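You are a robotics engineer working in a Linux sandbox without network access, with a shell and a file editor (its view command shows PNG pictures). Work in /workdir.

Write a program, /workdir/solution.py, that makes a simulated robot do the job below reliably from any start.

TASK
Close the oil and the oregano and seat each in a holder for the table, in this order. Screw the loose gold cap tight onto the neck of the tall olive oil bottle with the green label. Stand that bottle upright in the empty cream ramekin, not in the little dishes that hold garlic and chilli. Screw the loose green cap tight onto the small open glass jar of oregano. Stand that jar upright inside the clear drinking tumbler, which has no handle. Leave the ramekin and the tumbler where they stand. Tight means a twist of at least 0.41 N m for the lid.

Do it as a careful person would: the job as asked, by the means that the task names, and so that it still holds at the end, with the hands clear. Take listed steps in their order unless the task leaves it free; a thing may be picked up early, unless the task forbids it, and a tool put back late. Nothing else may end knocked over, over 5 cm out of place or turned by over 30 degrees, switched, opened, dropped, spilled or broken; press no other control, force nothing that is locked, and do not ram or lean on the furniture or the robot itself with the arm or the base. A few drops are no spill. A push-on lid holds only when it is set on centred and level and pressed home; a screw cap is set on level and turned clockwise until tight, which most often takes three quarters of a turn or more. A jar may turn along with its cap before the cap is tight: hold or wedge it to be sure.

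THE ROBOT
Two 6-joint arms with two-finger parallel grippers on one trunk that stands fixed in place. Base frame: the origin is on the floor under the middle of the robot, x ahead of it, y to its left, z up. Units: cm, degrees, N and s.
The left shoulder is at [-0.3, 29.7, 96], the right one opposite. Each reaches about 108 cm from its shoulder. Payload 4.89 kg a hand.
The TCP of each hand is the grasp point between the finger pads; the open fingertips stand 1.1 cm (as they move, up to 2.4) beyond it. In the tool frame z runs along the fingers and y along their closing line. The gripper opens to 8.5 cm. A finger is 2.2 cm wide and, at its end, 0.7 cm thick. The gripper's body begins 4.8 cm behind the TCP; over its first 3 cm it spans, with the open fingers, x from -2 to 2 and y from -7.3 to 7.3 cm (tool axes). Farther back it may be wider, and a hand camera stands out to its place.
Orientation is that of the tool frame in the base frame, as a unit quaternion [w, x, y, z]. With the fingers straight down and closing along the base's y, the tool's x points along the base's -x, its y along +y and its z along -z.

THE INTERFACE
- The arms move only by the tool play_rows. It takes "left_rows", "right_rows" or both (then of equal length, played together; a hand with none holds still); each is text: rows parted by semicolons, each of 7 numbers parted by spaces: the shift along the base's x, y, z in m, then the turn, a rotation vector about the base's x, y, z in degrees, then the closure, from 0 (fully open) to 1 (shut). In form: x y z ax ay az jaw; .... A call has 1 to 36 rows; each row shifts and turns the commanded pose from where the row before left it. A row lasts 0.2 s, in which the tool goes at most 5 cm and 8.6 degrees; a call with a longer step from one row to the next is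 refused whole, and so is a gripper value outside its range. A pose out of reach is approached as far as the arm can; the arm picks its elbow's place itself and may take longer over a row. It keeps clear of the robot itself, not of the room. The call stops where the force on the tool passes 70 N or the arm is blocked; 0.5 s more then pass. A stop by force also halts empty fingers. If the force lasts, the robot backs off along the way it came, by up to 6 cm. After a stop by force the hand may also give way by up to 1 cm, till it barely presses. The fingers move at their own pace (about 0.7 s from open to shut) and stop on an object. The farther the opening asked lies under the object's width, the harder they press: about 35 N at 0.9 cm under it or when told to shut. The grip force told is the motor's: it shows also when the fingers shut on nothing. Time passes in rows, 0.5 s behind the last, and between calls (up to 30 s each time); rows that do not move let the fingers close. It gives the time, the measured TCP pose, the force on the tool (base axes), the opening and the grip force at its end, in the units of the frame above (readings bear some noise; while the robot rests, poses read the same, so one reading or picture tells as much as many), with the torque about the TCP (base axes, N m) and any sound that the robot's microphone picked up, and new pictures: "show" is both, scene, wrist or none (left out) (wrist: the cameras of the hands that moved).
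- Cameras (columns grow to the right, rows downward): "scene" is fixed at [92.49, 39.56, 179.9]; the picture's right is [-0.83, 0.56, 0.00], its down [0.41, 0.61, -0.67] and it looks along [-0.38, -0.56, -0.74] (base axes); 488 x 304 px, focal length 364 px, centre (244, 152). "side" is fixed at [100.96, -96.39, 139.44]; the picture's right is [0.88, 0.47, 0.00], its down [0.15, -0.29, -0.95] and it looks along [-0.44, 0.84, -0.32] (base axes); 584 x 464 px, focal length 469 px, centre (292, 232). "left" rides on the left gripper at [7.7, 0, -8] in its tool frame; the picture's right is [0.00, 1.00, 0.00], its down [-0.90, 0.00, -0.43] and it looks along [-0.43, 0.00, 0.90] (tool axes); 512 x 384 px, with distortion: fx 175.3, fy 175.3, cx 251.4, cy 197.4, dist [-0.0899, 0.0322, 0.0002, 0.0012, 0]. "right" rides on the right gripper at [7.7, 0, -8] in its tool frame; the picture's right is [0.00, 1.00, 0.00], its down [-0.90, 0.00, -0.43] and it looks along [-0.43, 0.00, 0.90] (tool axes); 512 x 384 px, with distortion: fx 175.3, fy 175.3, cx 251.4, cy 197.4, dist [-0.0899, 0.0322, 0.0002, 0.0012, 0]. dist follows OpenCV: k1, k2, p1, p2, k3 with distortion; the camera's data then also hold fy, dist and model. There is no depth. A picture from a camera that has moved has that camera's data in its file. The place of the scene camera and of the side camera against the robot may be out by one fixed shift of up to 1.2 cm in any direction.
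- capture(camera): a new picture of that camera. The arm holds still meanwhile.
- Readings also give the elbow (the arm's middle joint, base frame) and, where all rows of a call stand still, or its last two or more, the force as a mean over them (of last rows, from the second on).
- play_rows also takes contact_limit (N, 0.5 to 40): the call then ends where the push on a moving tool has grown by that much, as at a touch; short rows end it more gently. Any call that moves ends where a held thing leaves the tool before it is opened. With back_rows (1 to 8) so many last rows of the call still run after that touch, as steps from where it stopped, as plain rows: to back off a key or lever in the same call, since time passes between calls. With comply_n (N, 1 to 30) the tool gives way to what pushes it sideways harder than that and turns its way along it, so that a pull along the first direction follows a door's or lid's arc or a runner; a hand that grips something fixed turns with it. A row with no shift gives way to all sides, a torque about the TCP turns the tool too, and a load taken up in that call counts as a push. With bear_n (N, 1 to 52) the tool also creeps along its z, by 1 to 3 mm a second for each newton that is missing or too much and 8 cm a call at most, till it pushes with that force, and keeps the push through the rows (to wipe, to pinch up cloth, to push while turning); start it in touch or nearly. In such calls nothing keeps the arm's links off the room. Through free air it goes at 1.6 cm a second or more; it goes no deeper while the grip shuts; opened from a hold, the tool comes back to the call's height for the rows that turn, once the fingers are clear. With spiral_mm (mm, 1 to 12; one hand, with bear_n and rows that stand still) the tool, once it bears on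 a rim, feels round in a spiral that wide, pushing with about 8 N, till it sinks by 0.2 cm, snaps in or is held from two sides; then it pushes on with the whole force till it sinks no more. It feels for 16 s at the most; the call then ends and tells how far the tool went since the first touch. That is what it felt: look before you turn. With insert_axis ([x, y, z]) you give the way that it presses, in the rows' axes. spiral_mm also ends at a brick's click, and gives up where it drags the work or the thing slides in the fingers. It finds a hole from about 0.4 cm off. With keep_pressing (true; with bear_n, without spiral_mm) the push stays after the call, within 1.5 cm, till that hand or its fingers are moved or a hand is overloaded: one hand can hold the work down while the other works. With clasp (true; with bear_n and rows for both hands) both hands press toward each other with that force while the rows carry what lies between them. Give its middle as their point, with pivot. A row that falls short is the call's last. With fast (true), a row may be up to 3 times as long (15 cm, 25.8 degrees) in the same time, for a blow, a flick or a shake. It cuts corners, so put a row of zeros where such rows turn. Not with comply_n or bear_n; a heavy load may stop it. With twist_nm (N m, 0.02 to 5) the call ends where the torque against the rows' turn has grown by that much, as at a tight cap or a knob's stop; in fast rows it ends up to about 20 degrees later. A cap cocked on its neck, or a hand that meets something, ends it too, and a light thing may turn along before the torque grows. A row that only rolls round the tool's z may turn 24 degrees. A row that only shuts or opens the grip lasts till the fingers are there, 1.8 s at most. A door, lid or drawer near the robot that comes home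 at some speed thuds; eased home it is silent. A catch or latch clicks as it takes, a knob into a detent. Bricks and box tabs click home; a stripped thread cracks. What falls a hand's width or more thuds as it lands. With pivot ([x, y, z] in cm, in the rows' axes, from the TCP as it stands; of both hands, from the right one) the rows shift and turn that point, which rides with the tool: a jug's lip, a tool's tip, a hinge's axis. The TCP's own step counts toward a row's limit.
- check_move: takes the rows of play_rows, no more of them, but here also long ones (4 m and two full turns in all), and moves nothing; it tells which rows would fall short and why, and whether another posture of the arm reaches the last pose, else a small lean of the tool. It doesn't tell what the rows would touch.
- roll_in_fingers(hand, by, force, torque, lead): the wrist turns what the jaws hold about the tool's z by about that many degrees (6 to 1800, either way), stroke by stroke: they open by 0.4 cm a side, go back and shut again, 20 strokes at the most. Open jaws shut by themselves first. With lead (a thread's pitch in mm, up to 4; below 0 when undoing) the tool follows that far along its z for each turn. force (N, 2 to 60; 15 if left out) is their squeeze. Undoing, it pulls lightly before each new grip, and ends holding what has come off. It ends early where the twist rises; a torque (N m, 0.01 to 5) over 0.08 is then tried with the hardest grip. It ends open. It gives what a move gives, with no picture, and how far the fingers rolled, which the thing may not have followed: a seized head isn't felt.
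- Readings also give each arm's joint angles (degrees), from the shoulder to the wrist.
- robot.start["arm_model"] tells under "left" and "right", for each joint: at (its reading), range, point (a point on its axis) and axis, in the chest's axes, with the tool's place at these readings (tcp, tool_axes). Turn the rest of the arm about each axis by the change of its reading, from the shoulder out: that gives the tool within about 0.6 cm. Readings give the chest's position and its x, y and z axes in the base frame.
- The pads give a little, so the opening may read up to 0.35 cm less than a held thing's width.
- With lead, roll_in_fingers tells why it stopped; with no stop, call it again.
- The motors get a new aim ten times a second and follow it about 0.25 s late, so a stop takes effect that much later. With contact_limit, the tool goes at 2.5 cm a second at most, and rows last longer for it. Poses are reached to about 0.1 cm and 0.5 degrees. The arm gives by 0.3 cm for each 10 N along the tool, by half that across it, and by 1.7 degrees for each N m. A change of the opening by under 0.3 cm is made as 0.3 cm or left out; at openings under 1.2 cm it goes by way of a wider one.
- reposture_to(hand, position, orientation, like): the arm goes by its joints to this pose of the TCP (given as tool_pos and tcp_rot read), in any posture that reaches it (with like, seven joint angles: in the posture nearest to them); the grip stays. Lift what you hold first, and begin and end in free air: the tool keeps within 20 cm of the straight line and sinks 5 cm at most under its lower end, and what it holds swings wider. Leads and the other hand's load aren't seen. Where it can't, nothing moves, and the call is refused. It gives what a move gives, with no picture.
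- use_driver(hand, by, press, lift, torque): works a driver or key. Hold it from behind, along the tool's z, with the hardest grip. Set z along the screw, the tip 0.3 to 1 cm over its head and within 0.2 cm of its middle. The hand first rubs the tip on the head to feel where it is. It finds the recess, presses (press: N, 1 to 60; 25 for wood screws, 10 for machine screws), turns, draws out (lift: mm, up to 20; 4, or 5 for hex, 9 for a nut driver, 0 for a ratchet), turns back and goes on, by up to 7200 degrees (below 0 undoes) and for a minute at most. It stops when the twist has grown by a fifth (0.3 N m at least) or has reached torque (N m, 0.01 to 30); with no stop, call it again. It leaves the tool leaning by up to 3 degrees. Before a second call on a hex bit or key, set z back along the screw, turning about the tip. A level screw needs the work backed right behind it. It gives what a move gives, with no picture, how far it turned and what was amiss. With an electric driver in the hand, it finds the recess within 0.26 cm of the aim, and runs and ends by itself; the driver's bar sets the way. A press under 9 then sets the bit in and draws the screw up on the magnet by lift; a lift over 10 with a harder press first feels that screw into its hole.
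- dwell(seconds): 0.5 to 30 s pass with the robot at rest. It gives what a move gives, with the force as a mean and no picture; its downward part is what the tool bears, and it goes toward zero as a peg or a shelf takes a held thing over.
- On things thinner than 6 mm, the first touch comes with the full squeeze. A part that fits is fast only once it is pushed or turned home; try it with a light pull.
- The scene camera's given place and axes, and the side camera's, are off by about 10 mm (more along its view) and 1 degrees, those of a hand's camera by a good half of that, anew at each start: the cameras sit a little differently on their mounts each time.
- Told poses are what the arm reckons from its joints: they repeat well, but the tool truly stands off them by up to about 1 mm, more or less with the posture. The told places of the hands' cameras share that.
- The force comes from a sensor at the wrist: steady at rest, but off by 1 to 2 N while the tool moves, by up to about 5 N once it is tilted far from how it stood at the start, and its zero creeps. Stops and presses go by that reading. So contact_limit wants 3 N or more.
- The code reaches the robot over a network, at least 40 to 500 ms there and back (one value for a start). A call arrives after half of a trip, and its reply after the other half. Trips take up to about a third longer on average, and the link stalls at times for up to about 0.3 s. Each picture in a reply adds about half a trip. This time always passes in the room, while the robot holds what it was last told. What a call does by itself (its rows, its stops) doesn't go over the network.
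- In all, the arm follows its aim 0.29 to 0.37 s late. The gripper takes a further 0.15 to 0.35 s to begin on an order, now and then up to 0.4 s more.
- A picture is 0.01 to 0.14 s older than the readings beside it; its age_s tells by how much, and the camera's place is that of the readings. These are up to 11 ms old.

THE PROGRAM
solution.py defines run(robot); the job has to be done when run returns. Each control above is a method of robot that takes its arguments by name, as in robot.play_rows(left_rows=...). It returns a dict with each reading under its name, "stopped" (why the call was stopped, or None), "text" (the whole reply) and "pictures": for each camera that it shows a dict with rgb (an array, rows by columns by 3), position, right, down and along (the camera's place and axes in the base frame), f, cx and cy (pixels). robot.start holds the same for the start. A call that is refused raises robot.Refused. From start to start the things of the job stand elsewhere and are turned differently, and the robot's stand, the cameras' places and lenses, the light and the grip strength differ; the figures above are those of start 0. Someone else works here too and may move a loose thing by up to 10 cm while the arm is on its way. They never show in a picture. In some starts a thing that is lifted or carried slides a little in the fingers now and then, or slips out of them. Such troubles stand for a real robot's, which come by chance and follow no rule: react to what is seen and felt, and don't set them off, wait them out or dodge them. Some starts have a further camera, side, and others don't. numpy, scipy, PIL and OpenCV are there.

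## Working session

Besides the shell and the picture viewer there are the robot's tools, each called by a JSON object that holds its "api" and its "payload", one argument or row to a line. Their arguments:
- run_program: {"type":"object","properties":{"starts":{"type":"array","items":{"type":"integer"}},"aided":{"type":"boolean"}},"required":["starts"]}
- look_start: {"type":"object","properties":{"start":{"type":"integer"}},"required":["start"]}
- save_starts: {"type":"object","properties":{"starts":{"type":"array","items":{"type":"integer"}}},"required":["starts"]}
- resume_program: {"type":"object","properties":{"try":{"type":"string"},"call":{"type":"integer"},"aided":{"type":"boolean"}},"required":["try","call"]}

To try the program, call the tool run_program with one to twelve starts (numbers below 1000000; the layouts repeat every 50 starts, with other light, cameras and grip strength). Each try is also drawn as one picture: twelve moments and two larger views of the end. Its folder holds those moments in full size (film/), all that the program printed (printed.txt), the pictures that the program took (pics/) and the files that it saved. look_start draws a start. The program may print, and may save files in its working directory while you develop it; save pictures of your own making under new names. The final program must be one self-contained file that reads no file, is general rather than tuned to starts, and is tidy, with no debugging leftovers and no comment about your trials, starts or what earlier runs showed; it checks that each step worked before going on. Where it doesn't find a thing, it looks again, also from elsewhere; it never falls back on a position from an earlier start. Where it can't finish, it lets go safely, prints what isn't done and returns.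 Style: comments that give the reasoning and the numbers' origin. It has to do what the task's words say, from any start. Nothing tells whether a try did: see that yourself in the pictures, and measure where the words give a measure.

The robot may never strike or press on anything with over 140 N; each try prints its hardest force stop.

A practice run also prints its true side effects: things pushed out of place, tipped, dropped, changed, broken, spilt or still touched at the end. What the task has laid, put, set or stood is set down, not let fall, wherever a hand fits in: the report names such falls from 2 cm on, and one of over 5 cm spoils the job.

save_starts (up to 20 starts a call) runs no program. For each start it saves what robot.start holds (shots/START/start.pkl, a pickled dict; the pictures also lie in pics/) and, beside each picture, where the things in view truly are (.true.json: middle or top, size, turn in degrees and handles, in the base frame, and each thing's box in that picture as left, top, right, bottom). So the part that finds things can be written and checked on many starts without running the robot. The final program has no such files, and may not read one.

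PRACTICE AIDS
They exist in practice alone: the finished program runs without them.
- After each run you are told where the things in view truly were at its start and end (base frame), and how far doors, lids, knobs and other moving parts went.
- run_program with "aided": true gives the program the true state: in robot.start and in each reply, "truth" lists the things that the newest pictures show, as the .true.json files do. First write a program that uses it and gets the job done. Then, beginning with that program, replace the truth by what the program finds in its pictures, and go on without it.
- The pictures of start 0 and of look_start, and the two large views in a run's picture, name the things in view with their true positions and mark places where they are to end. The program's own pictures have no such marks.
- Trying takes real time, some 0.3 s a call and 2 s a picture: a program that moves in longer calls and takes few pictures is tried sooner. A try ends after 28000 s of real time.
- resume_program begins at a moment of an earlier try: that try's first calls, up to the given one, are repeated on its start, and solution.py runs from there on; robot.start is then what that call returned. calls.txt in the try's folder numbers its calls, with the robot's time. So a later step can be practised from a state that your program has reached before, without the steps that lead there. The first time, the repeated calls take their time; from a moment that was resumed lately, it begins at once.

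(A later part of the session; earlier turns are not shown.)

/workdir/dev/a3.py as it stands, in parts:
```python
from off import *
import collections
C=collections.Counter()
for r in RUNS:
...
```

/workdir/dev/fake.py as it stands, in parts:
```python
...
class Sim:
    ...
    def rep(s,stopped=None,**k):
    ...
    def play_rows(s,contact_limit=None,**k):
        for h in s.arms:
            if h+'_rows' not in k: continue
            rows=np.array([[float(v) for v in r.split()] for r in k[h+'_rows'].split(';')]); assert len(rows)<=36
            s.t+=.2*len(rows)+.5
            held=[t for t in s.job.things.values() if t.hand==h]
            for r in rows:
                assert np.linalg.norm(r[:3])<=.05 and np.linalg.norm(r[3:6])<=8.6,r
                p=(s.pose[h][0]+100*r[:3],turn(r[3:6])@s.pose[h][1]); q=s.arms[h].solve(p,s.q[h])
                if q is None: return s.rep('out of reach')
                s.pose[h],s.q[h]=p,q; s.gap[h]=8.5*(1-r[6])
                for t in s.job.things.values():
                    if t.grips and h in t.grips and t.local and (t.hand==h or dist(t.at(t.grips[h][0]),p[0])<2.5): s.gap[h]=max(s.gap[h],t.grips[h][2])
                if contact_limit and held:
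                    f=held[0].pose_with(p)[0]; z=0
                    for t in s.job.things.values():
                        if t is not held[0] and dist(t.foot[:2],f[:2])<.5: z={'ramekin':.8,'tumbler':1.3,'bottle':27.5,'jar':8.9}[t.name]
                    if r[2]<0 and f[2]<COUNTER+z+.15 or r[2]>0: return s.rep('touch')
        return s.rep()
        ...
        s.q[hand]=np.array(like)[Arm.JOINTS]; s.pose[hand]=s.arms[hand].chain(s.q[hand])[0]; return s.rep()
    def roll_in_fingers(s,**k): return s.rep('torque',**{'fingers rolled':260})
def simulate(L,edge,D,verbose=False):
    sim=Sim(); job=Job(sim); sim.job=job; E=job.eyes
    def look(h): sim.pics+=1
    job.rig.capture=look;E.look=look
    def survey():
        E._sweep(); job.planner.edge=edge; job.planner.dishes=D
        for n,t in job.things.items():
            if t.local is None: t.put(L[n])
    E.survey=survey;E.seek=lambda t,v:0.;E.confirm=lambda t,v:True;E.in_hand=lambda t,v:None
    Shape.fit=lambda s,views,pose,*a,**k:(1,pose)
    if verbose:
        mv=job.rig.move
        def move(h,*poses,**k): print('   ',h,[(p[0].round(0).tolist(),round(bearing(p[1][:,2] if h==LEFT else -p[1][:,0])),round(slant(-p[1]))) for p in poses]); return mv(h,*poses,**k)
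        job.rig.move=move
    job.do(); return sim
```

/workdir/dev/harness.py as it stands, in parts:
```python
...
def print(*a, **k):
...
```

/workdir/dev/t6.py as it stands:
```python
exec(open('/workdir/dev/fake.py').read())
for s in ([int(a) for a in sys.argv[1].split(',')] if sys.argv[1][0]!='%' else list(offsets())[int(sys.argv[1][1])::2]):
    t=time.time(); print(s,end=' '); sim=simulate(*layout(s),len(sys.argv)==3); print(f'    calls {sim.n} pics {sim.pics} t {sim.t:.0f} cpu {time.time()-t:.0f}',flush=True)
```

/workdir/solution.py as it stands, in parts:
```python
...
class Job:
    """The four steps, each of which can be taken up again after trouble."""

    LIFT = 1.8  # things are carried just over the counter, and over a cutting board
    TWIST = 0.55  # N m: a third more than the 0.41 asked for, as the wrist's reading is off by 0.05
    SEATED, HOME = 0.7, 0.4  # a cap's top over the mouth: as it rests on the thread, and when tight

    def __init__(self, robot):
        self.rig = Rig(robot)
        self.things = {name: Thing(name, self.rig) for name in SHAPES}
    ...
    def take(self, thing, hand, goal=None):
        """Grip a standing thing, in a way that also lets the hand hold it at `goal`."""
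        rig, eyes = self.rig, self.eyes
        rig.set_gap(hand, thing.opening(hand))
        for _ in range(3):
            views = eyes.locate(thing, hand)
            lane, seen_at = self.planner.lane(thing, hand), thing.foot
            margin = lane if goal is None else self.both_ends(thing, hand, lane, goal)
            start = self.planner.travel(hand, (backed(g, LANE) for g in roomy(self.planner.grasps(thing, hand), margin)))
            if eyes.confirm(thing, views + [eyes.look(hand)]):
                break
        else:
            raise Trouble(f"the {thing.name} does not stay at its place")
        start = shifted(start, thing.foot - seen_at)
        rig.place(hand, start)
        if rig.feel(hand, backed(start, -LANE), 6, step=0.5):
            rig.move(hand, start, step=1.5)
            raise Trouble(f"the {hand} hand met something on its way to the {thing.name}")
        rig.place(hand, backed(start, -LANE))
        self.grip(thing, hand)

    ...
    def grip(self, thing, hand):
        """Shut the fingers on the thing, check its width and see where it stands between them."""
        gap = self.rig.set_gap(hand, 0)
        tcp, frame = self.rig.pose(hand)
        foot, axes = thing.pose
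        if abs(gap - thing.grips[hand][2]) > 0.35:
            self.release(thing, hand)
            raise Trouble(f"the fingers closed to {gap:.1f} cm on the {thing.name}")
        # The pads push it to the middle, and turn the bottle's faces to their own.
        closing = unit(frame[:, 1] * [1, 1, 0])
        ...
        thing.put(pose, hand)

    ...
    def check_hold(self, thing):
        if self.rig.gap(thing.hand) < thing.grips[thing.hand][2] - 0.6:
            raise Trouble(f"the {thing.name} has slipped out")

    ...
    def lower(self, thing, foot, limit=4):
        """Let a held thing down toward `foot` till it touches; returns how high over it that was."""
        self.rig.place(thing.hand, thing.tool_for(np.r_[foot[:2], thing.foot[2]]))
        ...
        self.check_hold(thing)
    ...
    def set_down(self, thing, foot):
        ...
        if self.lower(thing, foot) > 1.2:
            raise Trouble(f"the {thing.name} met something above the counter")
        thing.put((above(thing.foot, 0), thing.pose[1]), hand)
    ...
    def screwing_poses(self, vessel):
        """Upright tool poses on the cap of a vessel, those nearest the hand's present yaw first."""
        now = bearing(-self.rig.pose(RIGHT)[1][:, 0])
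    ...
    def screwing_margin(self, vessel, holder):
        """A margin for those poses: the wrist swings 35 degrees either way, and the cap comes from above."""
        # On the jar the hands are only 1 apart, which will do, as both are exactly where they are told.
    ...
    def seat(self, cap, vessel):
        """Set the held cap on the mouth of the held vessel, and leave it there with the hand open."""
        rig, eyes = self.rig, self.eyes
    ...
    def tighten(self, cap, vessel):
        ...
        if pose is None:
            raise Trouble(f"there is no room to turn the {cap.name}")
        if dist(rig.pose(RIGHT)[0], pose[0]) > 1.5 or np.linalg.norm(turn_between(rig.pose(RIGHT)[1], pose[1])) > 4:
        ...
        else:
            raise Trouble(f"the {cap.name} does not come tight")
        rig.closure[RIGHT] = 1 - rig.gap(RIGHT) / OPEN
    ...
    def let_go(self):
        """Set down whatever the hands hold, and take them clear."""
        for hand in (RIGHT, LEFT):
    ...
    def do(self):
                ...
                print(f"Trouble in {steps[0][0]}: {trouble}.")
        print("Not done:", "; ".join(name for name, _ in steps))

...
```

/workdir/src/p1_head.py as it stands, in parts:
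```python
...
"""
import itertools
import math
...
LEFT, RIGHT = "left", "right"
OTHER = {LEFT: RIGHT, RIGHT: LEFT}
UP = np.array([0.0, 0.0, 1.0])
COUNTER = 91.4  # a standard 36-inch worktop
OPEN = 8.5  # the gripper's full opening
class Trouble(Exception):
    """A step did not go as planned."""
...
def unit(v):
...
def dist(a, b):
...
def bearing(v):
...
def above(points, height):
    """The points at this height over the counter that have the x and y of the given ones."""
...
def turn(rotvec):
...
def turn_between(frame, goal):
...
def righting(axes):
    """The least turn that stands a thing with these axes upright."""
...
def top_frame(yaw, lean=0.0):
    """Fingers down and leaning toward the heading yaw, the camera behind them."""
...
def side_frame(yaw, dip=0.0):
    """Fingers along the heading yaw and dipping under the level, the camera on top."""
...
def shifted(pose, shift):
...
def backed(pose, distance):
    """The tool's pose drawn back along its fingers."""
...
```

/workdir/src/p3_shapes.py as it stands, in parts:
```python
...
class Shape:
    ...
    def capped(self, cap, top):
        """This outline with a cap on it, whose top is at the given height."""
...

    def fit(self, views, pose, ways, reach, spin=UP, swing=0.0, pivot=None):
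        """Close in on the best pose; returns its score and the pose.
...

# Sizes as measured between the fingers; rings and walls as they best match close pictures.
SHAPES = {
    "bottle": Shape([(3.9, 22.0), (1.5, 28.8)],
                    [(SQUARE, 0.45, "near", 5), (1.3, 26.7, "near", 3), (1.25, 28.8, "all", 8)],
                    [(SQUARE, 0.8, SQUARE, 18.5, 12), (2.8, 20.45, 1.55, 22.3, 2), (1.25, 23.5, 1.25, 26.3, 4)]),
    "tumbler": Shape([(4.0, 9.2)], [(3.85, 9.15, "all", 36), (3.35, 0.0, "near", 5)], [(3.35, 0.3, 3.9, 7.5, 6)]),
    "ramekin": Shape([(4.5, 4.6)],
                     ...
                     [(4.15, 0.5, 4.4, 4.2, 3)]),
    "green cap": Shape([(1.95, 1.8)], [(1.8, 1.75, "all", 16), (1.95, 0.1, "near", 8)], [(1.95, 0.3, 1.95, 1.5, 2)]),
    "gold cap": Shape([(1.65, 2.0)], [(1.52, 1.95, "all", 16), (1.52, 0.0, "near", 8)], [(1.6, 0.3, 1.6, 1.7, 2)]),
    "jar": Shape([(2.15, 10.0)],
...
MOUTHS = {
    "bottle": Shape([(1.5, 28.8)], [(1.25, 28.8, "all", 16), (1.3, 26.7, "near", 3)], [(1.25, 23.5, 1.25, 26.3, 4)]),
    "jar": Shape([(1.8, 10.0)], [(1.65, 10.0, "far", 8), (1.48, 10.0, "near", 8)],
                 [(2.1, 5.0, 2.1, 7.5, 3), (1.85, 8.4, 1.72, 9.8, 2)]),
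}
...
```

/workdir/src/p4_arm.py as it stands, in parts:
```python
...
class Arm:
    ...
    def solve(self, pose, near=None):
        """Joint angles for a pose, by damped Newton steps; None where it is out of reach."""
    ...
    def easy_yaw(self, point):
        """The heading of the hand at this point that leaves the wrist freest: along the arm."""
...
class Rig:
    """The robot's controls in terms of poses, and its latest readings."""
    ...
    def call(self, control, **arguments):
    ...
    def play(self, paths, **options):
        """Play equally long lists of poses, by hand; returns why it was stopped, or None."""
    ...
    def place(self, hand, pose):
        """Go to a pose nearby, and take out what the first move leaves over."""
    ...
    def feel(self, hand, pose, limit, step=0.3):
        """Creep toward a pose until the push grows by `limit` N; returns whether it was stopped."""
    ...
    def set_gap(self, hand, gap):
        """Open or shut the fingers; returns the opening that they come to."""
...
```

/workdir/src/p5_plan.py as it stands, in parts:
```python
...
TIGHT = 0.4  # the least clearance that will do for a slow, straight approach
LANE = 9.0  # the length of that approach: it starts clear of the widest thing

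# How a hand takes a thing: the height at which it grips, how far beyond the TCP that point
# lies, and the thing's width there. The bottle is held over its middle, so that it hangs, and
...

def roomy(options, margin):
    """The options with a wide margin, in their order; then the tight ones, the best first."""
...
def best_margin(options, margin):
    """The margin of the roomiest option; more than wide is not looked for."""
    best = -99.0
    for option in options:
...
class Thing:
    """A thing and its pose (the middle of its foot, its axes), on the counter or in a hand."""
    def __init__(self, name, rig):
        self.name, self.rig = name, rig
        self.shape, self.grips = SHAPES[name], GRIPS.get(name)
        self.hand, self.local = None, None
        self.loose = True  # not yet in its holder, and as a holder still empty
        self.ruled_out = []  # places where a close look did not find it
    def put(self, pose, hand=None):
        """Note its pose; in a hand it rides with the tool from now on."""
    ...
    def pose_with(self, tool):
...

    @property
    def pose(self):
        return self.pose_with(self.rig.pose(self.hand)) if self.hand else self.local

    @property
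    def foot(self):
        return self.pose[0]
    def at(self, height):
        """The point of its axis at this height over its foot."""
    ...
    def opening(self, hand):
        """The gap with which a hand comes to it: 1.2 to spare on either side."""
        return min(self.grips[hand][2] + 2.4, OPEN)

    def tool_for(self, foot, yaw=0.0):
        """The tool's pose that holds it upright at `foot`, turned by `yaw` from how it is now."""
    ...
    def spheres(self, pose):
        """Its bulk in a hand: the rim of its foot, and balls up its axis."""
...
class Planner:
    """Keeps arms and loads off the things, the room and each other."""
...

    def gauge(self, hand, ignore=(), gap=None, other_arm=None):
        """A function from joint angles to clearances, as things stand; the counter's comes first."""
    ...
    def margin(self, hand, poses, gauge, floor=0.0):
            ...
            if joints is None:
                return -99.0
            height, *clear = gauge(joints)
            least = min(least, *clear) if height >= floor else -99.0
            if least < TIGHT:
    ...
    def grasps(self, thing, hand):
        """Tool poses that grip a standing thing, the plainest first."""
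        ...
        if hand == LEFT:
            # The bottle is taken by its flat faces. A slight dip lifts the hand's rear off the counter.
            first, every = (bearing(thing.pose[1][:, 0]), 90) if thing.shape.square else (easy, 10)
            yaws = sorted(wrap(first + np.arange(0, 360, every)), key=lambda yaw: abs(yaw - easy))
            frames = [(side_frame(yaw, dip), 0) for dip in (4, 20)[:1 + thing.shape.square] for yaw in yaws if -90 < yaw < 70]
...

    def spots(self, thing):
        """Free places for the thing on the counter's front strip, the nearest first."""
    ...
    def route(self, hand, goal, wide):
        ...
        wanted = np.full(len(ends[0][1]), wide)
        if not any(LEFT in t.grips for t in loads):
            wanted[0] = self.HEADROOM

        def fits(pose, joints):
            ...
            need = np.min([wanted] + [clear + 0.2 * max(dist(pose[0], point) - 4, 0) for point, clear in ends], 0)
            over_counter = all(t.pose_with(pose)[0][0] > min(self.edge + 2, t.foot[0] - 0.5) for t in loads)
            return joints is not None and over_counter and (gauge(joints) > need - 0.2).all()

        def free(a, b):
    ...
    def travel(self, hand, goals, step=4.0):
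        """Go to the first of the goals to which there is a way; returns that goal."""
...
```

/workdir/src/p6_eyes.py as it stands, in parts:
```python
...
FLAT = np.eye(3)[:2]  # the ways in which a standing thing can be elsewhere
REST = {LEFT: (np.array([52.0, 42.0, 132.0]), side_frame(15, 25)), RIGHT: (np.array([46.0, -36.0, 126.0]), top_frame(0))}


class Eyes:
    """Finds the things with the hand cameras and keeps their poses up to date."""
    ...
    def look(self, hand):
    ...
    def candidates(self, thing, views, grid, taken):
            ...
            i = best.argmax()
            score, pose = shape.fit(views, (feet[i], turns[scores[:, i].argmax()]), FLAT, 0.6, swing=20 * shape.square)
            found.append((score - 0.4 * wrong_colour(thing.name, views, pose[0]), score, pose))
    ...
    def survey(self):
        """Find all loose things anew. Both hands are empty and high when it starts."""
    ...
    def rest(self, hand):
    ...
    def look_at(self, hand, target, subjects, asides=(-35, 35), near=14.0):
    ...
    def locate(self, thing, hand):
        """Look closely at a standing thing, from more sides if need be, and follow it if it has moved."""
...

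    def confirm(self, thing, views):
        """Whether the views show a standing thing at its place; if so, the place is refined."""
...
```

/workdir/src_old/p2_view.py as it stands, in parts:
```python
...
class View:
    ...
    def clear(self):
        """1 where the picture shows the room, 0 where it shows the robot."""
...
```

```bash
cd /workdir; cp -r src src_v1; cat > src/p7_job.py <<'EOF'


# ---------------------------------------------------------------- picking and placing

class Hands:
    """Takes things, carries them and sets them down."""

    LIFT = 0.9  # half of what the pads cover: carried this low, a thing that slides stays between them
    HOVER = 1.9  # the room left over a rim: more than a thing can slide and still be held

    def __init__(self, rig, planner, eyes, things):
        self.rig, self.planner, self.eyes, self.things = rig, planner, eyes, things

    def load(self, hand):
        return next((thing for thing in self.things.values() if thing.hand == hand), None)

    def holds(self, thing):
        return self.rig.gap(thing.hand) > thing.grips[thing.hand].width - 0.6

    def check_hold(self, thing):
        if not self.holds(thing):
            raise Trouble(f"the {thing.name} has slipped out")

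    def make_way(self, hand):
        """Send the other hand to rest, unless it is holding something."""
        if not self.load(OTHER[hand]):
            self.eyes.rest(OTHER[hand])

    def take(self, thing, hand, goal=None):
        """Grip a standing thing, in a way that also lets the hand hold it at `goal`."""
        rig, planner, eyes = self.rig, self.planner, self.eyes
        self.make_way(hand)
        rig.set_gap(hand, thing.opening(hand))
        for _ in range(3):
            views, seen_at = eyes.locate(thing, hand), thing.foot
            margin = planner.lane(thing, hand) if goal is None else planner.both_lanes(thing, hand, goal)
            start = planner.travel(hand, (backed(grasp, LANE) for grasp in roomy(planner.grasps(thing, hand), margin)))
            # It may have been moved while the hand was on its way.
            if eyes.confirm(thing, views + [eyes.look(hand)]):
                break
        else:
            raise Trouble(f"the {thing.name} does not stay at its place")
        start = shifted(start, thing.foot - seen_at)
        rig.place(hand, start)
        if rig.feel(hand, backed(start, -LANE), 6, step=0.5):
            rig.move(hand, start, step=1.5)
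            raise Trouble(f"the {hand} hand met something on its way to the {thing.name}")
        rig.place(hand, backed(start, -LANE))
        self.grip(thing, hand)

    def grip(self, thing, hand):
        """Shut the fingers on the thing and check its width."""
        gap = self.rig.set_gap(hand, 0)
        tcp, frame = self.rig.pose(hand)
        # The pads push it to their middle.
        closing = unit(frame[:, 1] * [1, 1, 0])
        thing.put(shifted(thing.pose, closing * (closing @ (tcp - thing.foot))), hand)
        # The reading is good to 0.1; the bottle's body, 6 degrees askew, is 0.3 wider.
        if abs(gap - thing.grips[hand].width) > 0.4:
            self.release(thing)
            raise Trouble(f"the fingers closed to {gap:.1f} cm on the {thing.name}")

    def release(self, thing, height=0.0):
        """Leave a thing that stands at this height over the counter; the fingers draw straight back."""
        hand, (foot, axes) = thing.hand, thing.pose
        thing.put((above(foot, height), righting(axes) @ axes))
        self.rig.set_gap(hand, thing.opening(hand))
        self.rig.move(hand, backed(self.rig.pose(hand), LANE), step=1.5)

    def carry(self, thing, places, height, lift=LIFT, into=None):
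        """Bring a held thing to `height` over the first of the places where it can be let go."""
        rig, planner, hand = self.rig, self.planner, thing.hand
        if thing.foot[2] < COUNTER + lift - 0.2:
            rig.move(hand, shifted(rig.pose(hand), above(thing.foot, lift) - thing.foot), step=1.2)
        self.check_hold(thing)
        gauge = planner.gauge(hand, [thing, into], thing.opening(hand))

        def options():
            for foot in places:
                # The right hand turns no more than it must; the left one ends with its wrist free.
                first = 0 if hand == RIGHT else rig.arms[LEFT].easy_yaw(foot) - bearing(rig.pose(LEFT)[1][:, 2])
                yield from (thing.tool_for(foot, first + yaw) for yaw in sorted(range(-180, 180, 15), key=abs))

        def margin(pose):
            return planner.margin(hand, [pose, shifted(pose, UP * height), backed(pose, LANE)], gauge)
        planner.travel(hand, (shifted(pose, UP * height) for pose in roomy(options(), margin)), step=2.5)
        self.check_hold(thing)

    def lower(self, thing, foot):
        """Let a held thing down toward `foot` till it touches; returns how high over it that was."""
        rig, hand = self.rig, thing.hand
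        rig.place(hand, thing.tool_for(np.r_[foot[:2], thing.foot[2]]))
        rig.feel(hand, thing.tool_for(foot - 1.5 * UP), 4)
        self.check_hold(thing)
        return thing.foot[2] - foot[2]

    def set_down(self, thing, places):
        """Carry a held thing to one of these places on the counter and leave it there."""
        self.carry(thing, places, self.HOVER if thing.foot[2] > COUNTER + 2 else self.LIFT)
        if self.lower(thing, above(thing.foot, 0)) > self.HOVER + 0.3:
            raise Trouble(f"the {thing.name} met something above the counter")
        self.release(thing)

    def insert(self, thing, foot, depth, into):
        """Let a held thing down from over a rim to its seat at `foot`, which lies `depth` below the rim.

        The height at which it stops tells whether it is in, on the rim or beside it.
        """
        rig, hand = self.rig, thing.hand
        hover = rig.pose(hand)[0][2]
        high = self.lower(thing, foot)
        if depth / 2 < high < depth + 1.0 and into.name != "tumbler":
            # The ramekin leaves 0.3 of play and a cap less: feel round on the rim for the way down.
            rig.play({hand: [rig.pose(hand)] * 4}, bear_n=9, spiral_mm=6, insert_axis=[0, 0, -1])
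            self.check_hold(thing)
            high = thing.foot[2] - foot[2]
        if not -0.55 < high < depth / 2:
            rig.move(hand, shifted(rig.pose(hand), UP * (hover - rig.pose(hand)[0][2])), step=0.8)
            raise Trouble(f"the {thing.name} stopped {high:.1f} cm over its seat at the {into.name}")

    def let_go(self):
        """Set down whatever the hands hold, and take them clear."""
        for hand in (RIGHT, LEFT):
            thing = self.load(hand)
            if thing and not self.holds(thing):
                thing.put((above(thing.foot, 0), np.eye(3)))
            elif thing and thing.foot[2] < COUNTER + 0.4:
                self.release(thing)
            elif thing:
                self.set_down(thing, self.planner.spots(thing))
            self.eyes.rest(hand)


# ---------------------------------------------------------------- the job

class Job:
    """The four steps, each of which can be taken up again after trouble."""

    TWIST = 0.55  # N m: a third more than the 0.41 asked for, as the wrist's reading is off by 0.05
    SEATED, HOME = 0.7, 0.35  # a cap's top over the mouth: as it rests on the thread, and when tight
    HALF_THREAD = 135  # degrees: a cap that jams before half of its three quarters of a turn is cocked
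    FLOORS = {"ramekin": 0.8, "tumbler": 1.3}  # how high over the counter a holder's floor lies
    ATTEMPTS = 7

    def __init__(self, robot):
        self.rig = Rig(robot)
        self.things = {name: Thing(name, self.rig) for name in SHAPES}
        self.planner = Planner(self.rig, self.things)
        self.eyes = Eyes(self.rig, self.planner, self.things)
        self.hands = Hands(self.rig, self.planner, self.eyes, self.things)
        self.sets = [[self.things[name] for name in names]
                     for names in (("bottle", "gold cap", "ramekin"), ("jar", "green cap", "tumbler"))]

    # ------------------------------------------------------------ making room

    def screwing_poses(self, vessel):
        """Upright tool poses on the cap of a vessel, those nearest the hand's present yaw first."""
        now = bearing(-self.rig.pose(RIGHT)[1][:, 0])
        tcp = vessel.at(vessel.mouth + self.SEATED + 0.6)  # the pads cover all but 0.2 of the cap
        return [(tcp, top_frame(now + yaw)) for yaw in sorted(range(-180, 180, 15), key=abs)]

    def screwing_margin(self, vessel, left_arm):
        """A margin for those poses: the wrist swings 35 degrees either way, and the cap comes from above."""
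        # On the jar the hands are only 1 apart, which will do, as both are exactly where they are told.
        gauge = self.planner.gauge(RIGHT, [vessel], 5.5, left_arm - [0, 0, 0, 0.9])
        return lambda pose: self.planner.margin(
            RIGHT, [shifted(pose, 3 * UP)] + [(pose[0], turn(UP * a) @ pose[1]) for a in (0, -35, 35)], gauge)

    def vice(self, vessel, cap):
        """The margin of the left hand's grip on the vessel, and that arm's bulk at the grip and before it."""
        arm = self.rig.arms[LEFT]
        lane = self.planner.lane(vessel, LEFT, [cap], self.planner.at_rest(RIGHT))
        hold = next(roomy(self.planner.grasps(vessel, LEFT), lane), None)
        if hold is None:
            return BLOCKED, None, None
        joints = arm.solve(hold)
        return lane(hold), arm.spheres(joints, vessel.grips[LEFT].width), arm.spheres(
            arm.solve(backed(hold, LANE), joints), OPEN)

    def cap_room(self, cap, left_arm):
        """The margin with which the right hand could take the cap."""
        return best_margin(self.planner.grasps(cap, RIGHT), self.planner.lane(cap, RIGHT, [], left_arm))

    def working_room(self, vessel, cap):
        """The margin with which both hands could close the vessel where it stands."""
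        if self.rig.arms[RIGHT].solve((vessel.at(vessel.mouth + 4), top_frame(20))) is None:
            return BLOCKED
        room, left_arm, _ = self.vice(vessel, cap)
        if room >= TIGHT:
            room = min(room, best_margin(self.screwing_poses(vessel), self.screwing_margin(vessel, left_arm)))
        return min(room, self.cap_room(cap, self.planner.at_rest(LEFT))) if room >= TIGHT else room

    def shift(self, thing, room):
        """Move a thing to the nearest place where `room()` tells of a margin, unless it has one now."""
        if room() >= 1.0:
            return
        stood = thing.pose

        def room_at(foot):
            # What is carried there can be turned to suit the left hand.
            thing.put((foot, turn(UP * self.rig.arms[LEFT].easy_yaw(foot))))
            margin = room()
            thing.put(stood)
            return margin
        spot = next(roomy(self.planner.spots(thing), room_at), None)
        if spot is None:
            raise Trouble(f"there is no place with room for the {thing.name}")
        self.hands.take(thing, RIGHT if RIGHT in thing.grips else LEFT, spot)
        self.hands.set_down(thing, [spot])

    def arrange(self, vessel, cap):
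        """Have the vessel where both hands can work on it, and the cap clear of the arm that holds it."""
        self.shift(vessel, lambda: self.working_room(vessel, cap))
        _, holding, coming = self.vice(vessel, cap)
        if holding is None:
            raise Trouble(f"there is no room to hold the {vessel.name}")
        # 2 more leave the right hand room to look at the cap and to bring it up.
        left_arm = np.vstack([holding, coming]) + [0, 0, 0, 2]
        self.shift(cap, lambda: self.cap_room(cap, left_arm))

    # ------------------------------------------------------------ closing

    def note_cap(self, vessel, cap, on):
        """Keep book: on its vessel the cap is part of that one's outline, and no thing of its own."""
        vessel.shape = SHAPES[vessel.name]
        if on:
            vessel.shape = vessel.shape.capped(cap.shape, vessel.mouth + self.HOME)
            self.things.pop(cap.name)
        else:
            self.things[cap.name] = cap

    def seat(self, cap, vessel):
        """Set the held cap on the mouth of the held vessel, and leave it there with the hand open."""
        depth = cap.shape.height - self.SEATED
        seat = vessel.at(vessel.mouth - depth)
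        self.hands.carry(cap, [seat], depth + Hands.HOVER, into=vessel)
        self.eyes.in_hand(cap)
        self.hands.insert(cap, seat, depth, vessel)
        # Let go, the cap levels itself on the thread.
        self.rig.set_gap(RIGHT, cap.grips[RIGHT].width + 1.2)
        self.note_cap(vessel, cap, on=True)

    def roll(self, by, torque):
        """Turn the cap stroke by stroke; returns by how much, and whether the twist rose to `torque`."""
        reply = self.rig.call("roll_in_fingers", hand=RIGHT, by=by, force=20, torque=torque, lead=math.copysign(3, by))
        self.rig.closure[RIGHT] = 1 - self.rig.gap(RIGHT) / OPEN
        return abs(reply["fingers rolled"]), "torque" in (reply["stopped"] or "")

    def tighten(self, cap, vessel):
        """Screw the seated cap on, and try it with a pull. One that did not take ends in the hand again."""
        rig = self.rig
        pose = next(roomy(self.screwing_poses(vessel), self.screwing_margin(vessel, rig.spheres(LEFT))), None)
        if pose is None:
            raise Trouble(f"there is no room to turn the {cap.name}")
        if dist(rig.pose(RIGHT)[0], pose[0]) > 1.5 or np.linalg.norm(turn_between(rig.pose(RIGHT)[1], pose[1])) > 4:
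            rig.set_gap(RIGHT, cap.opening(RIGHT))
            rig.move(RIGHT, backed(rig.pose(RIGHT), 3.5), step=1.5)
            self.planner.travel(RIGHT, [shifted(pose, 3 * UP)], step=2.5)
        rig.place(RIGHT, pose)

        rolled, stopped = self.roll(720, self.TWIST)
        tight = stopped and rolled >= self.HALF_THREAD
        if stopped and not tight:
            self.roll(-rolled - 90, 1.5 * self.TWIST)
        if rig.set_gap(RIGHT, 0) < cap.grips[RIGHT].width - 0.6:
            self.note_cap(vessel, cap, on=False)
            raise Trouble(f"the {cap.name} has fallen off")
        cap.put((vessel.at(vessel.mouth + self.SEATED - cap.shape.height), np.eye(3)), RIGHT)
        # The arms give 0.4 under 8 N, so a cap that holds stops this pull halfway.
        if rig.feel(RIGHT, shifted(rig.pose(RIGHT), 1.2 * UP), 8, step=0.12):
            vessel.tight = tight
            rig.set_gap(RIGHT, cap.opening(RIGHT))
        else:
            self.note_cap(vessel, cap, on=False)
        rig.move(RIGHT, shifted(rig.pose(RIGHT), 3 * UP), step=1.5)

    def close(self, vessel, cap):
        if cap.name in self.things:
            self.arrange(vessel, cap)
        self.hands.take(vessel, LEFT)
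        if cap.name in self.things:
            self.eyes.find_mouth(vessel)
            self.hands.take(cap, RIGHT, vessel.at(vessel.mouth))
        for _ in range(3):
            if cap.name in self.things:
                self.seat(cap, vessel)
            self.tighten(cap, vessel)
            if vessel.tight:
                self.eyes.rest(RIGHT)
                self.hands.release(vessel)
                return
        raise Trouble(f"the {cap.name} does not come tight")

    # ------------------------------------------------------------ standing in the holders

    def stand(self, vessel, holder):
        """Stand the closed vessel in its holder."""
        hands, eyes = self.hands, self.eyes
        hand, floor, rim = next(iter(vessel.grips)), self.FLOORS[holder.name], holder.shape.height
        hands.make_way(hand)
        eyes.locate(holder, hand)
        hands.take(vessel, hand, above(holder.foot, floor))
        hands.carry(vessel, [above(holder.foot, floor)], rim - floor + hands.HOVER, rim + hands.HOVER, holder)
        # From above, the camera sees the rim round the load; the left one's view is blocked by its hand.
        if hand == RIGHT and not eyes.confirm(holder, [eyes.look(RIGHT)]):
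            raise Trouble(f"the {holder.name} is not under the {vessel.name}")
        hands.insert(vessel, above(holder.foot, floor), rim - floor, holder)
        hands.release(vessel, floor)
        self.check_stands(vessel, holder)
        if vessel.loose:
            raise Trouble(f"the {vessel.name} is not seen upright in the {holder.name}")

    def check_stands(self, vessel, holder):
        """Look whether the vessel, closed and upright, stands in the holder, and note it if so."""
        hand = next(iter(vessel.grips))
        views = self.eyes.look_at(hand, holder.at(vessel.shape.height / 2), [vessel, holder])
        # The vessel has at most 1.3 of play; beside the holder it would be 5 or more from its middle.
        vessel.put((above(holder.foot, self.FLOORS[holder.name]), vessel.pose[1]))
        if self.eyes.confirm(vessel, views, 1.6) and self.eyes.confirm(holder, views, 1.6):
            vessel.loose = holder.loose = False

    # ------------------------------------------------------------ the whole

    def undone(self):
        """The steps that remain, in their order."""
        steps = []
        for vessel, cap, holder in self.sets:
            steps += [f"screwing the {cap.name} onto the {vessel.name}"] * (not vessel.tight)
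            steps += [f"standing the {vessel.name} in the {holder.name}"] * vessel.loose
        return steps

    def work(self):
        """Do what remains, beginning with a fresh look at the counter."""
        if self.eyes.rounds:
            self.hands.let_go()
            for vessel, _, holder in self.sets:
                # One that was lost over its holder may well have landed in it.
                if vessel.tight and vessel.loose and dist(vessel.foot[:2], holder.foot[:2]) < holder.shape.radius:
                    self.check_stands(vessel, holder)
                    self.hands.let_go()
        if self.undone():
            self.eyes.survey()
        for vessel, cap, holder in self.sets:
            if not vessel.tight:
                self.close(vessel, cap)
            if vessel.loose:
                self.stand(vessel, holder)

    def do(self):
        for _ in range(self.ATTEMPTS):
            try:
                self.work()
                break
            except Trouble as trouble:
                print(f"Trouble in {self.undone()[0]}: {trouble}.")
        for _ in range(2):
            try:
                self.hands.let_go()
                break
            except Trouble as trouble:
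                print(f"Trouble in letting go: {trouble}.")
        undone = self.undone()
        print("Not done: " + "; ".join(undone) if undone else "Both are closed and stand in their holders.")


def run(robot):
    Job(robot).do()
EOF
python - <<'EOF'
p='/workdir/src/p5_plan.py'; s=open(p).read()
a=s.index('# How a hand takes a thing'); b=s.index('def roomy')
s=s[:a]+'''BLOCKED = -99.0  # the margin of what is out of reach

# How a hand takes a thing: the height at which it grips, how far beyond the TCP that point
# lies, and the thing's width there.
Grip = collections.namedtuple("Grip", "height depth width")
GRIPS = {
    # Over its middle, so that it hangs, and with the hand above the low things.
    "bottle": {LEFT: Grip(15.5, 0.0, 6.2)},
    # As low as the hand's cable box allows, or from above by its neck.
    "jar": {LEFT: Grip(6.3, 0.4, 4.3), RIGHT: Grip(9.3, 1.3, 3.3)},
    # The fingertips stay 0.2 above the counter.
    "gold cap": {RIGHT: Grip(1.1, 1.5, 3.25)},
    "green cap": {RIGHT: Grip(1.1, 1.5, 3.9)},
}
CLOSED_GRIPS = {
    # By the neck, where the cap lies over the fingers and keeps the heavy bottle from sliding out.
    "bottle": {LEFT: Grip(25.4, 0.8, 2.7)},
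    # By the cap, which stays over the tumbler's rim, with the fingertips down to the shoulder.
    "jar": {RIGHT: Grip(9.5, 1.0, 3.9)},
}


'''+s[b:]
s=s.replace("LANE = 9.0  # the length of that approach: it starts clear of the widest thing\n\nBLOCKED","LANE = 9.0  # the length of that approach: it starts clear of the widest thing\nBLOCKED")
s=s.replace('best = -99.0','best = BLOCKED').replace('return -99.0','return BLOCKED').replace('else -99.0','else BLOCKED')
s=s.replace('''        self.shape, self.grips = SHAPES[name], GRIPS.get(name)
        self.hand, self.local = None, None
''','''        self.shape, self.mouth = SHAPES[name], SHAPES[name].height
        self.hand, self.local = None, None
        self.tight = False  # of a vessel: its cap is screwed on
''')
s=s.replace('''    @property
    def foot(self):''','''    @property
    def grips(self):
        return (CLOSED_GRIPS if self.tight else GRIPS).get(self.name)

    @property
    def foot(self):''')
s=s.replace('self.grips[hand][2] + 2.4','self.grips[hand].width + 2.4')
s=s.replace('''    def gauge(self, hand,''','''    def at_rest(self, hand):
        arm = self.rig.arms[hand]
        return arm.spheres(arm.solve(REST[hand]), OPEN)

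    def gauge(self, hand,''')
s=s.replace('''            # The bottle is taken by its flat faces. A slight dip lifts the hand's rear off the counter.
            first, every = (bearing(thing.pose[1][:, 0]), 90) if thing.shape.square else (easy, 10)
''','''            # The bottle's body is taken by its flat faces. A slight dip lifts the hand's rear off the counter.
            first, every = (bearing(thing.pose[1][:, 0]), 90) if thing.shape.square and not thing.tight else (easy, 10)
''')
s=s.replace('''    def spots(self, thing):''','''    def both_lanes(self, thing, hand, goal):
        """A margin for grasps that also counts the room at the goal, where any yaw will do."""
        here = self.lane(thing, hand)
        there = self.lane(thing, hand, [t for t in self.things.values() if dist(t.foot[:2], goal[:2]) < 1])
        by_lean = {}

        def margin(grasp):
            lean = round(grasp[1][2, 0], 2)
            if lean not in by_lean:
                turns = (turn(UP * yaw) for yaw in sorted(range(-180, 180, 20), key=abs))
                by_lean[lean] = best_margin(((goal + t @ (grasp[0] - thing.foot), t @ grasp[1]) for t in turns), there)
            return by_lean[lean] if by_lean[lean] < TIGHT else min(by_lean[lean], here(grasp))
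        return margin

    def spots(self, thing):''')
s=s.replace('''        if not any(LEFT in t.grips for t in loads):
            wanted[0] = self.HEADROOM
''','''        if not loads:
            wanted[0] = self.HEADROOM
        # A load stays over the counter's front strip: behind it lie a board and other flat things.
        reach = [t.pose_with(pose)[0][0] for t in loads for pose in (start, goal)]
        nearest, farthest = min(reach + [self.edge + 2.5]) - 0.5, max(reach + [self.edge + 24]) + 0.5
''')
s=s.replace('''            over_counter = all(t.pose_with(pose)[0][0] > min(self.edge + 2, t.foot[0] - 0.5) for t in loads)
            return joints is not None and over_counter and''','''            over_strip = all(nearest < t.pose_with(pose)[0][0] < farthest for t in loads)
            return joints is not None and over_strip and''')
s=s.replace("BLOCKED = -99.0  # the margin of what is out of reach\n","BLOCKED = -99.0  # the margin of what is out of reach\n# Where an idle hand waits: high, and aside of all the work.\nREST = {LEFT: (np.array([52.0, 42.0, 132.0]), side_frame(15, 25)), RIGHT: (np.array([46.0, -36.0, 126.0]), top_frame(0))}\n")
open(p,'w').write(s)
p='/workdir/src/p6_eyes.py'; s=open(p).read()
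s=s.replace("REST = {LEFT: (np.array([52.0, 42.0, 132.0]), side_frame(15, 25)), RIGHT: (np.array([46.0, -36.0, 126.0]), top_frame(0))}\n","")
a=s.index('    def confirm(')
s=s[:a]+'''    def confirm(self, thing, views, reach=0.6):
        """Whether the views show a standing thing at its place; if so, the place is refined."""
        _, pose = thing.shape.fit(views, thing.pose, FLAT, reach, 10 * thing.shape.square)
        if thing.shape.score(views[-1:], *pose)[0] < 0.75 * self.SURE:
            return False
        thing.put(pose)
        return True

    def find_mouth(self, vessel):
        """Measure the mouth of the vessel in the left hand with the camera of the hand that brings the cap."""
        views = self.look_at(RIGHT, vessel.at(vessel.mouth), [vessel], near=9.0)
        score, pose = MOUTHS[vessel.name].fit(views, vessel.pose, FLAT, 0.6)
        if score < 0.75 * self.SURE:
            raise Trouble(f"the mouth of the {vessel.name} is not seen")
        vessel.put(pose, LEFT)

    def in_hand(self, cap):
        """See how far the cap has slid in the fingers. One view cannot tell all ways apart: it slides down."""
        view = self.look(RIGHT)
        score, pose = cap.shape.fit([view], cap.pose, [UP], 1.8)
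        # Where it has not slid, the best match is less than 0.3 off and hardly better.
        if dist(pose[0], cap.foot) > 0.3 and score > cap.shape.score([view], *cap.pose)[0] + 0.15:
            cap.put(pose, RIGHT)
'''
s=s.replace("FLAT, 0.6, swing=20 * shape.square)","FLAT, 0.6, 20 * shape.square)")
open(p,'w').write(s)
p='/workdir/src/p3_shapes.py'; s=open(p).read()
a=s.index('    def fit('); b=s.index('# Sizes as measured')
s=s[:a]+'''    def fit(self, views, pose, ways, reach, swing=0.0):
        """Close in on the best pose; returns its score and the pose.

        The thing may shift by `reach` along each of `ways` and turn by `swing` about the vertical.
        Each round searches a finer lattice in sharper edges.
        """
        foot, axes = pose
        lattice = np.array(list(itertools.product(range(-6, 7), repeat=len(ways)))) @ np.array(ways)
        shift, angle, best = np.zeros(3), 0.0, 0.0
        for step, share, blur in ((reach / 6, 1 / 4, 1.4), (max(reach / 24, 0.04), 1 / 10, 0.9), (0.02, 1 / 30, 0.7)):
            shifts = shift + step * lattice
            angles = angle + share * swing * np.arange(-4, 5) if swing else [angle]
            scores = np.array([self.score(views, foot + shifts, turn(UP * a) @ axes, blur) for a in angles])
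            # Where the views cannot tell poses apart, the one nearest the expected pose wins.
            odds = scores - 0.02 * (shifts ** 2).sum(1) - 0.005 * np.square(np.divide(angles, 10))[:, None]
            a, s = np.unravel_index(odds.argmax(), odds.shape)
            shift, angle, best = shifts[s], angles[a], float(scores[a, s])
        return best, (foot + shift, turn(UP * angle) @ axes)


'''+s[b:]
s=s.replace('range(-6, 7), repeat','range(-5, 6), repeat').replace('(reach / 6, 1 / 4, 1.4), (max(reach / 24, 0.04)','(reach / 5, 1 / 4, 1.4), (max(reach / 20, 0.04)')
open(p,'w').write(s)
p='/workdir/src/p1_head.py'; s=open(p).read()
s=s.replace('import itertools','import collections\nimport itertools'); open(p,'w').write(s)
p='/workdir/dev/fake.py'; s=open(p).read()
s=s.replace("E.confirm=lambda t,v:True;E.in_hand=lambda t,v:None","E.confirm=lambda t,v,r=0:True;E.in_hand=lambda t:None")
s=s.replace("                if contact_limit and held:","                if contact_limit==8: return s.rep('touch')\n                if contact_limit and held:")
s=s.replace("""                for t in s.job.things.values():
                    if t.grips and h in t.grips and t.local and (t.hand==h""","""                for t in [t for ts in s.job.sets for t in ts]:
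                    if t.name not in s.job.things and s.job.things[{'gold cap':'bottle','green cap':'jar'}[t.name]].tight: continue
                    if t.grips and h in t.grips and t.local and (t.hand==h""")
open(p,'w').write(s)
EOF
cat dev/t2.py | cut -c1-250; cd /workdir; python dev/t6.py 0,1,2 v 2>&1 | cut -c1-200 | tail -75
```

```text
exec(open('/workdir/dev/off.py').read())
R={}
for r in RUNS:
    s=int(r.split('start')[1]);V=load(r)[:12];T=truth(s)
    sh=SHAPES['green cap'];g=ground_grid((60,80),(-20,0),.5)
    c=max(peaks(sh.score(V,lifted(g,0).reshape(-1,3),0,1.2).reshape(g.shape[:2]),g,3,3),key=lambda c:tint(V,above(c[1],1.2),1,3.4)[0])[1]
    off=np.round((c-[65,-15])/5)*5
    pickle.dump(off,open(f'v/off{s}.pkl','wb'))
    for n,m,rad,ar in (('green',above(off+[65,-15],1.2),1.1,3.4),('gold',above(off+[63,0],1.2),1.1,3.4),('lemon',above(off+[96,11],4),1.1,3.4),('ramekin',above(T['ramekin'],2.5),2,7),('garlic',above(off+[89.5,-45],2.5),2,7),('chilli',above(off+[88.5,
        R.setdefault(n,[]).append(np.r_[tint(V,m,rad,ar),np.median([np.median(v.sample(v.edges[...,2]/v.grain,v.project(lifted(m[:2]+ground_grid((-1.5,1.6),(-1.5,1.6),.5),1.5)))) for v in V if dist(v.place,m)<50] or [0])])
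for n,a in R.items(): print(n,np.min(a,0),np.median(a,0),np.max(a,0))
    right [([63.0, 0.0, 103.0], 36, 0)]
    right [([63.0, -0.0, 95.0], 36, 0)]
    right [([59.0, -10.0, 97.0], 36, 0), ([58.0, -19.0, 95.0], 36, 0)]
    right [([58.0, -19.0, 103.0], 36, 0)]
    right [([46.0, -36.0, 126.0], 0, 0)]
    left [([70.0, -8.0, 109.0], -67, 75)]
    left [([62.0, -17.0, 109.0], -17, 75)]
    left [([68.0, -16.0, 108.0], -32, 86)]
    right [([73.0, -20.0, 129.0], -18, 15)]
    right [([74.0, -22.0, 129.0], 52, 15)]
    right [([72.0, -25.0, 129.0], 52, 15), ([45.0, -16.0, 106.0], -11, 45)]
    right [([56.0, -22.0, 106.0], 59, 15)]
    right [([54.0, -21.0, 103.0], 24, 24)]
    right [([58.0, -19.0, 95.0], 24, 24)]
    right [([65.0, -24.0, 125.0], 24, 24), ([75.0, -21.0, 125.0], 24, 24)]
    right [([74.0, -21.0, 125.0], 24, 24)]
    right [([75.0, -20.0, 125.0], 24, 0)]
    right [([75.0, -20.0, 122.0], 24, 0)]
    right [([75.0, -20.0, 125.0], 24, 0)]
    right [([46.0, -36.0, 126.0], 0, 0)]
    left [([68.0, -16.0, 108.0], -32, 86)]
    left [([53.0, 20.0, 107.0], -32, 45)]
    left [([45.0, 6.0, 106.0], 18, 60)]
    left [([70.0, -8.0, 110.0], -67, 75)]
    left [([62.0, -17.0, 110.0], -17, 75)]
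    left [([67.0, -15.0, 117.0], -32, 86)]
    left [([75.0, -20.0, 123.0], -32, 86)]
    left [([66.0, -22.0, 123.0], -32, 86), ([63.0, -7.0, 123.0], -23, 86), ([64.0, 13.0, 123.0], -17, 86)]
    left [([55.0, 15.0, 118.0], -17, 86)]
    left [([57.0, 22.0, 113.0], -52, 60)]
    left [([52.0, 8.0, 110.0], 18, 75)]
    left [([52.0, 42.0, 132.0], 15, 65)]
    right [([61.0, -14.0, 106.0], -10, 15)]
    right [([63.0, -18.0, 106.0], 60, 15)]
    right [([65.0, -15.0, 103.0], 25, 0)]
    right [([65.0, -15.0, 95.0], 25, 0)]
    right [([67.0, -19.0, 95.0], 25, 0)]
    right [([67.0, -19.0, 103.0], 25, 0)]
    right [([46.0, -36.0, 126.0], 0, 0)]
    left [([57.0, -4.0, 106.0], -24, 60)]
    left [([56.0, -7.0, 106.0], -14, 60)]
    left [([63.0, -10.0, 98.0], -9, 86)]
    right [([70.0, -11.0, 110.0], -10, 15)]
    right [([72.0, -13.0, 110.0], 80, 15)]
    right [([67.0, -19.0, 106.0], -14, 0)]
    right [([65.0, -22.0, 106.0], 56, 15)]
    right [([67.0, -21.0, 103.0], 81, 12)]
    right [([67.0, -19.0, 95.0], 81, 12)]
    right [([71.0, -21.0, 106.0], 95, 12), ([73.0, -11.0, 106.0], 156, 12)]
    right [([73.0, -11.0, 106.0], 156, 12)]
    right [([72.0, -11.0, 106.0], 141, 0)]
    right [([72.0, -11.0, 103.0], 141, 0)]
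    right [([72.0, -11.0, 106.0], 141, 0)]
    right [([46.0, -36.0, 126.0], 0, 0)]
Traceback (most recent call last):
  File "/workdir/dev/t6.py", line 3, in <module>
    t=time.time(); print(s,end=' '); sim=simulate(*layout(s),len(sys.argv)==3); print(f'    calls {sim.n} pics {sim.pics} t {sim.t:.0f} cpu {time.time()-t:.0f}',flush=True)
                                         ~~~~~~~~^^^^^^^^^^^^^^^^^^^^^^^^^^^^^
  File "<string>", line 66, in simulate
  File "/workdir/src/p7_job.py", line 352, in do
    self.work()
    ~~~~~~~~~^^
  File "/workdir/src/p7_job.py", line 345, in work
    self.close(vessel, cap)
    ~~~~~~~~~~^^^^^^^^^^^^^
  File "/workdir/src/p7_job.py", line 290, in close
    self.hands.release(vessel)
    ~~~~~~~~~~~~~~~~~~^^^^^^^^
  File "/workdir/src/p7_job.py", line 67, in release
    self.rig.set_gap(hand, thing.opening(hand))
                           ~~~~~~~~~~~~~^^^^^^
  File "/workdir/src/p5_plan.py", line 92, in opening
    return min(self.grips[hand].width + 2.4, OPEN)
               ~~~~~~~~~~^^^^^^
KeyError: 'left'
```

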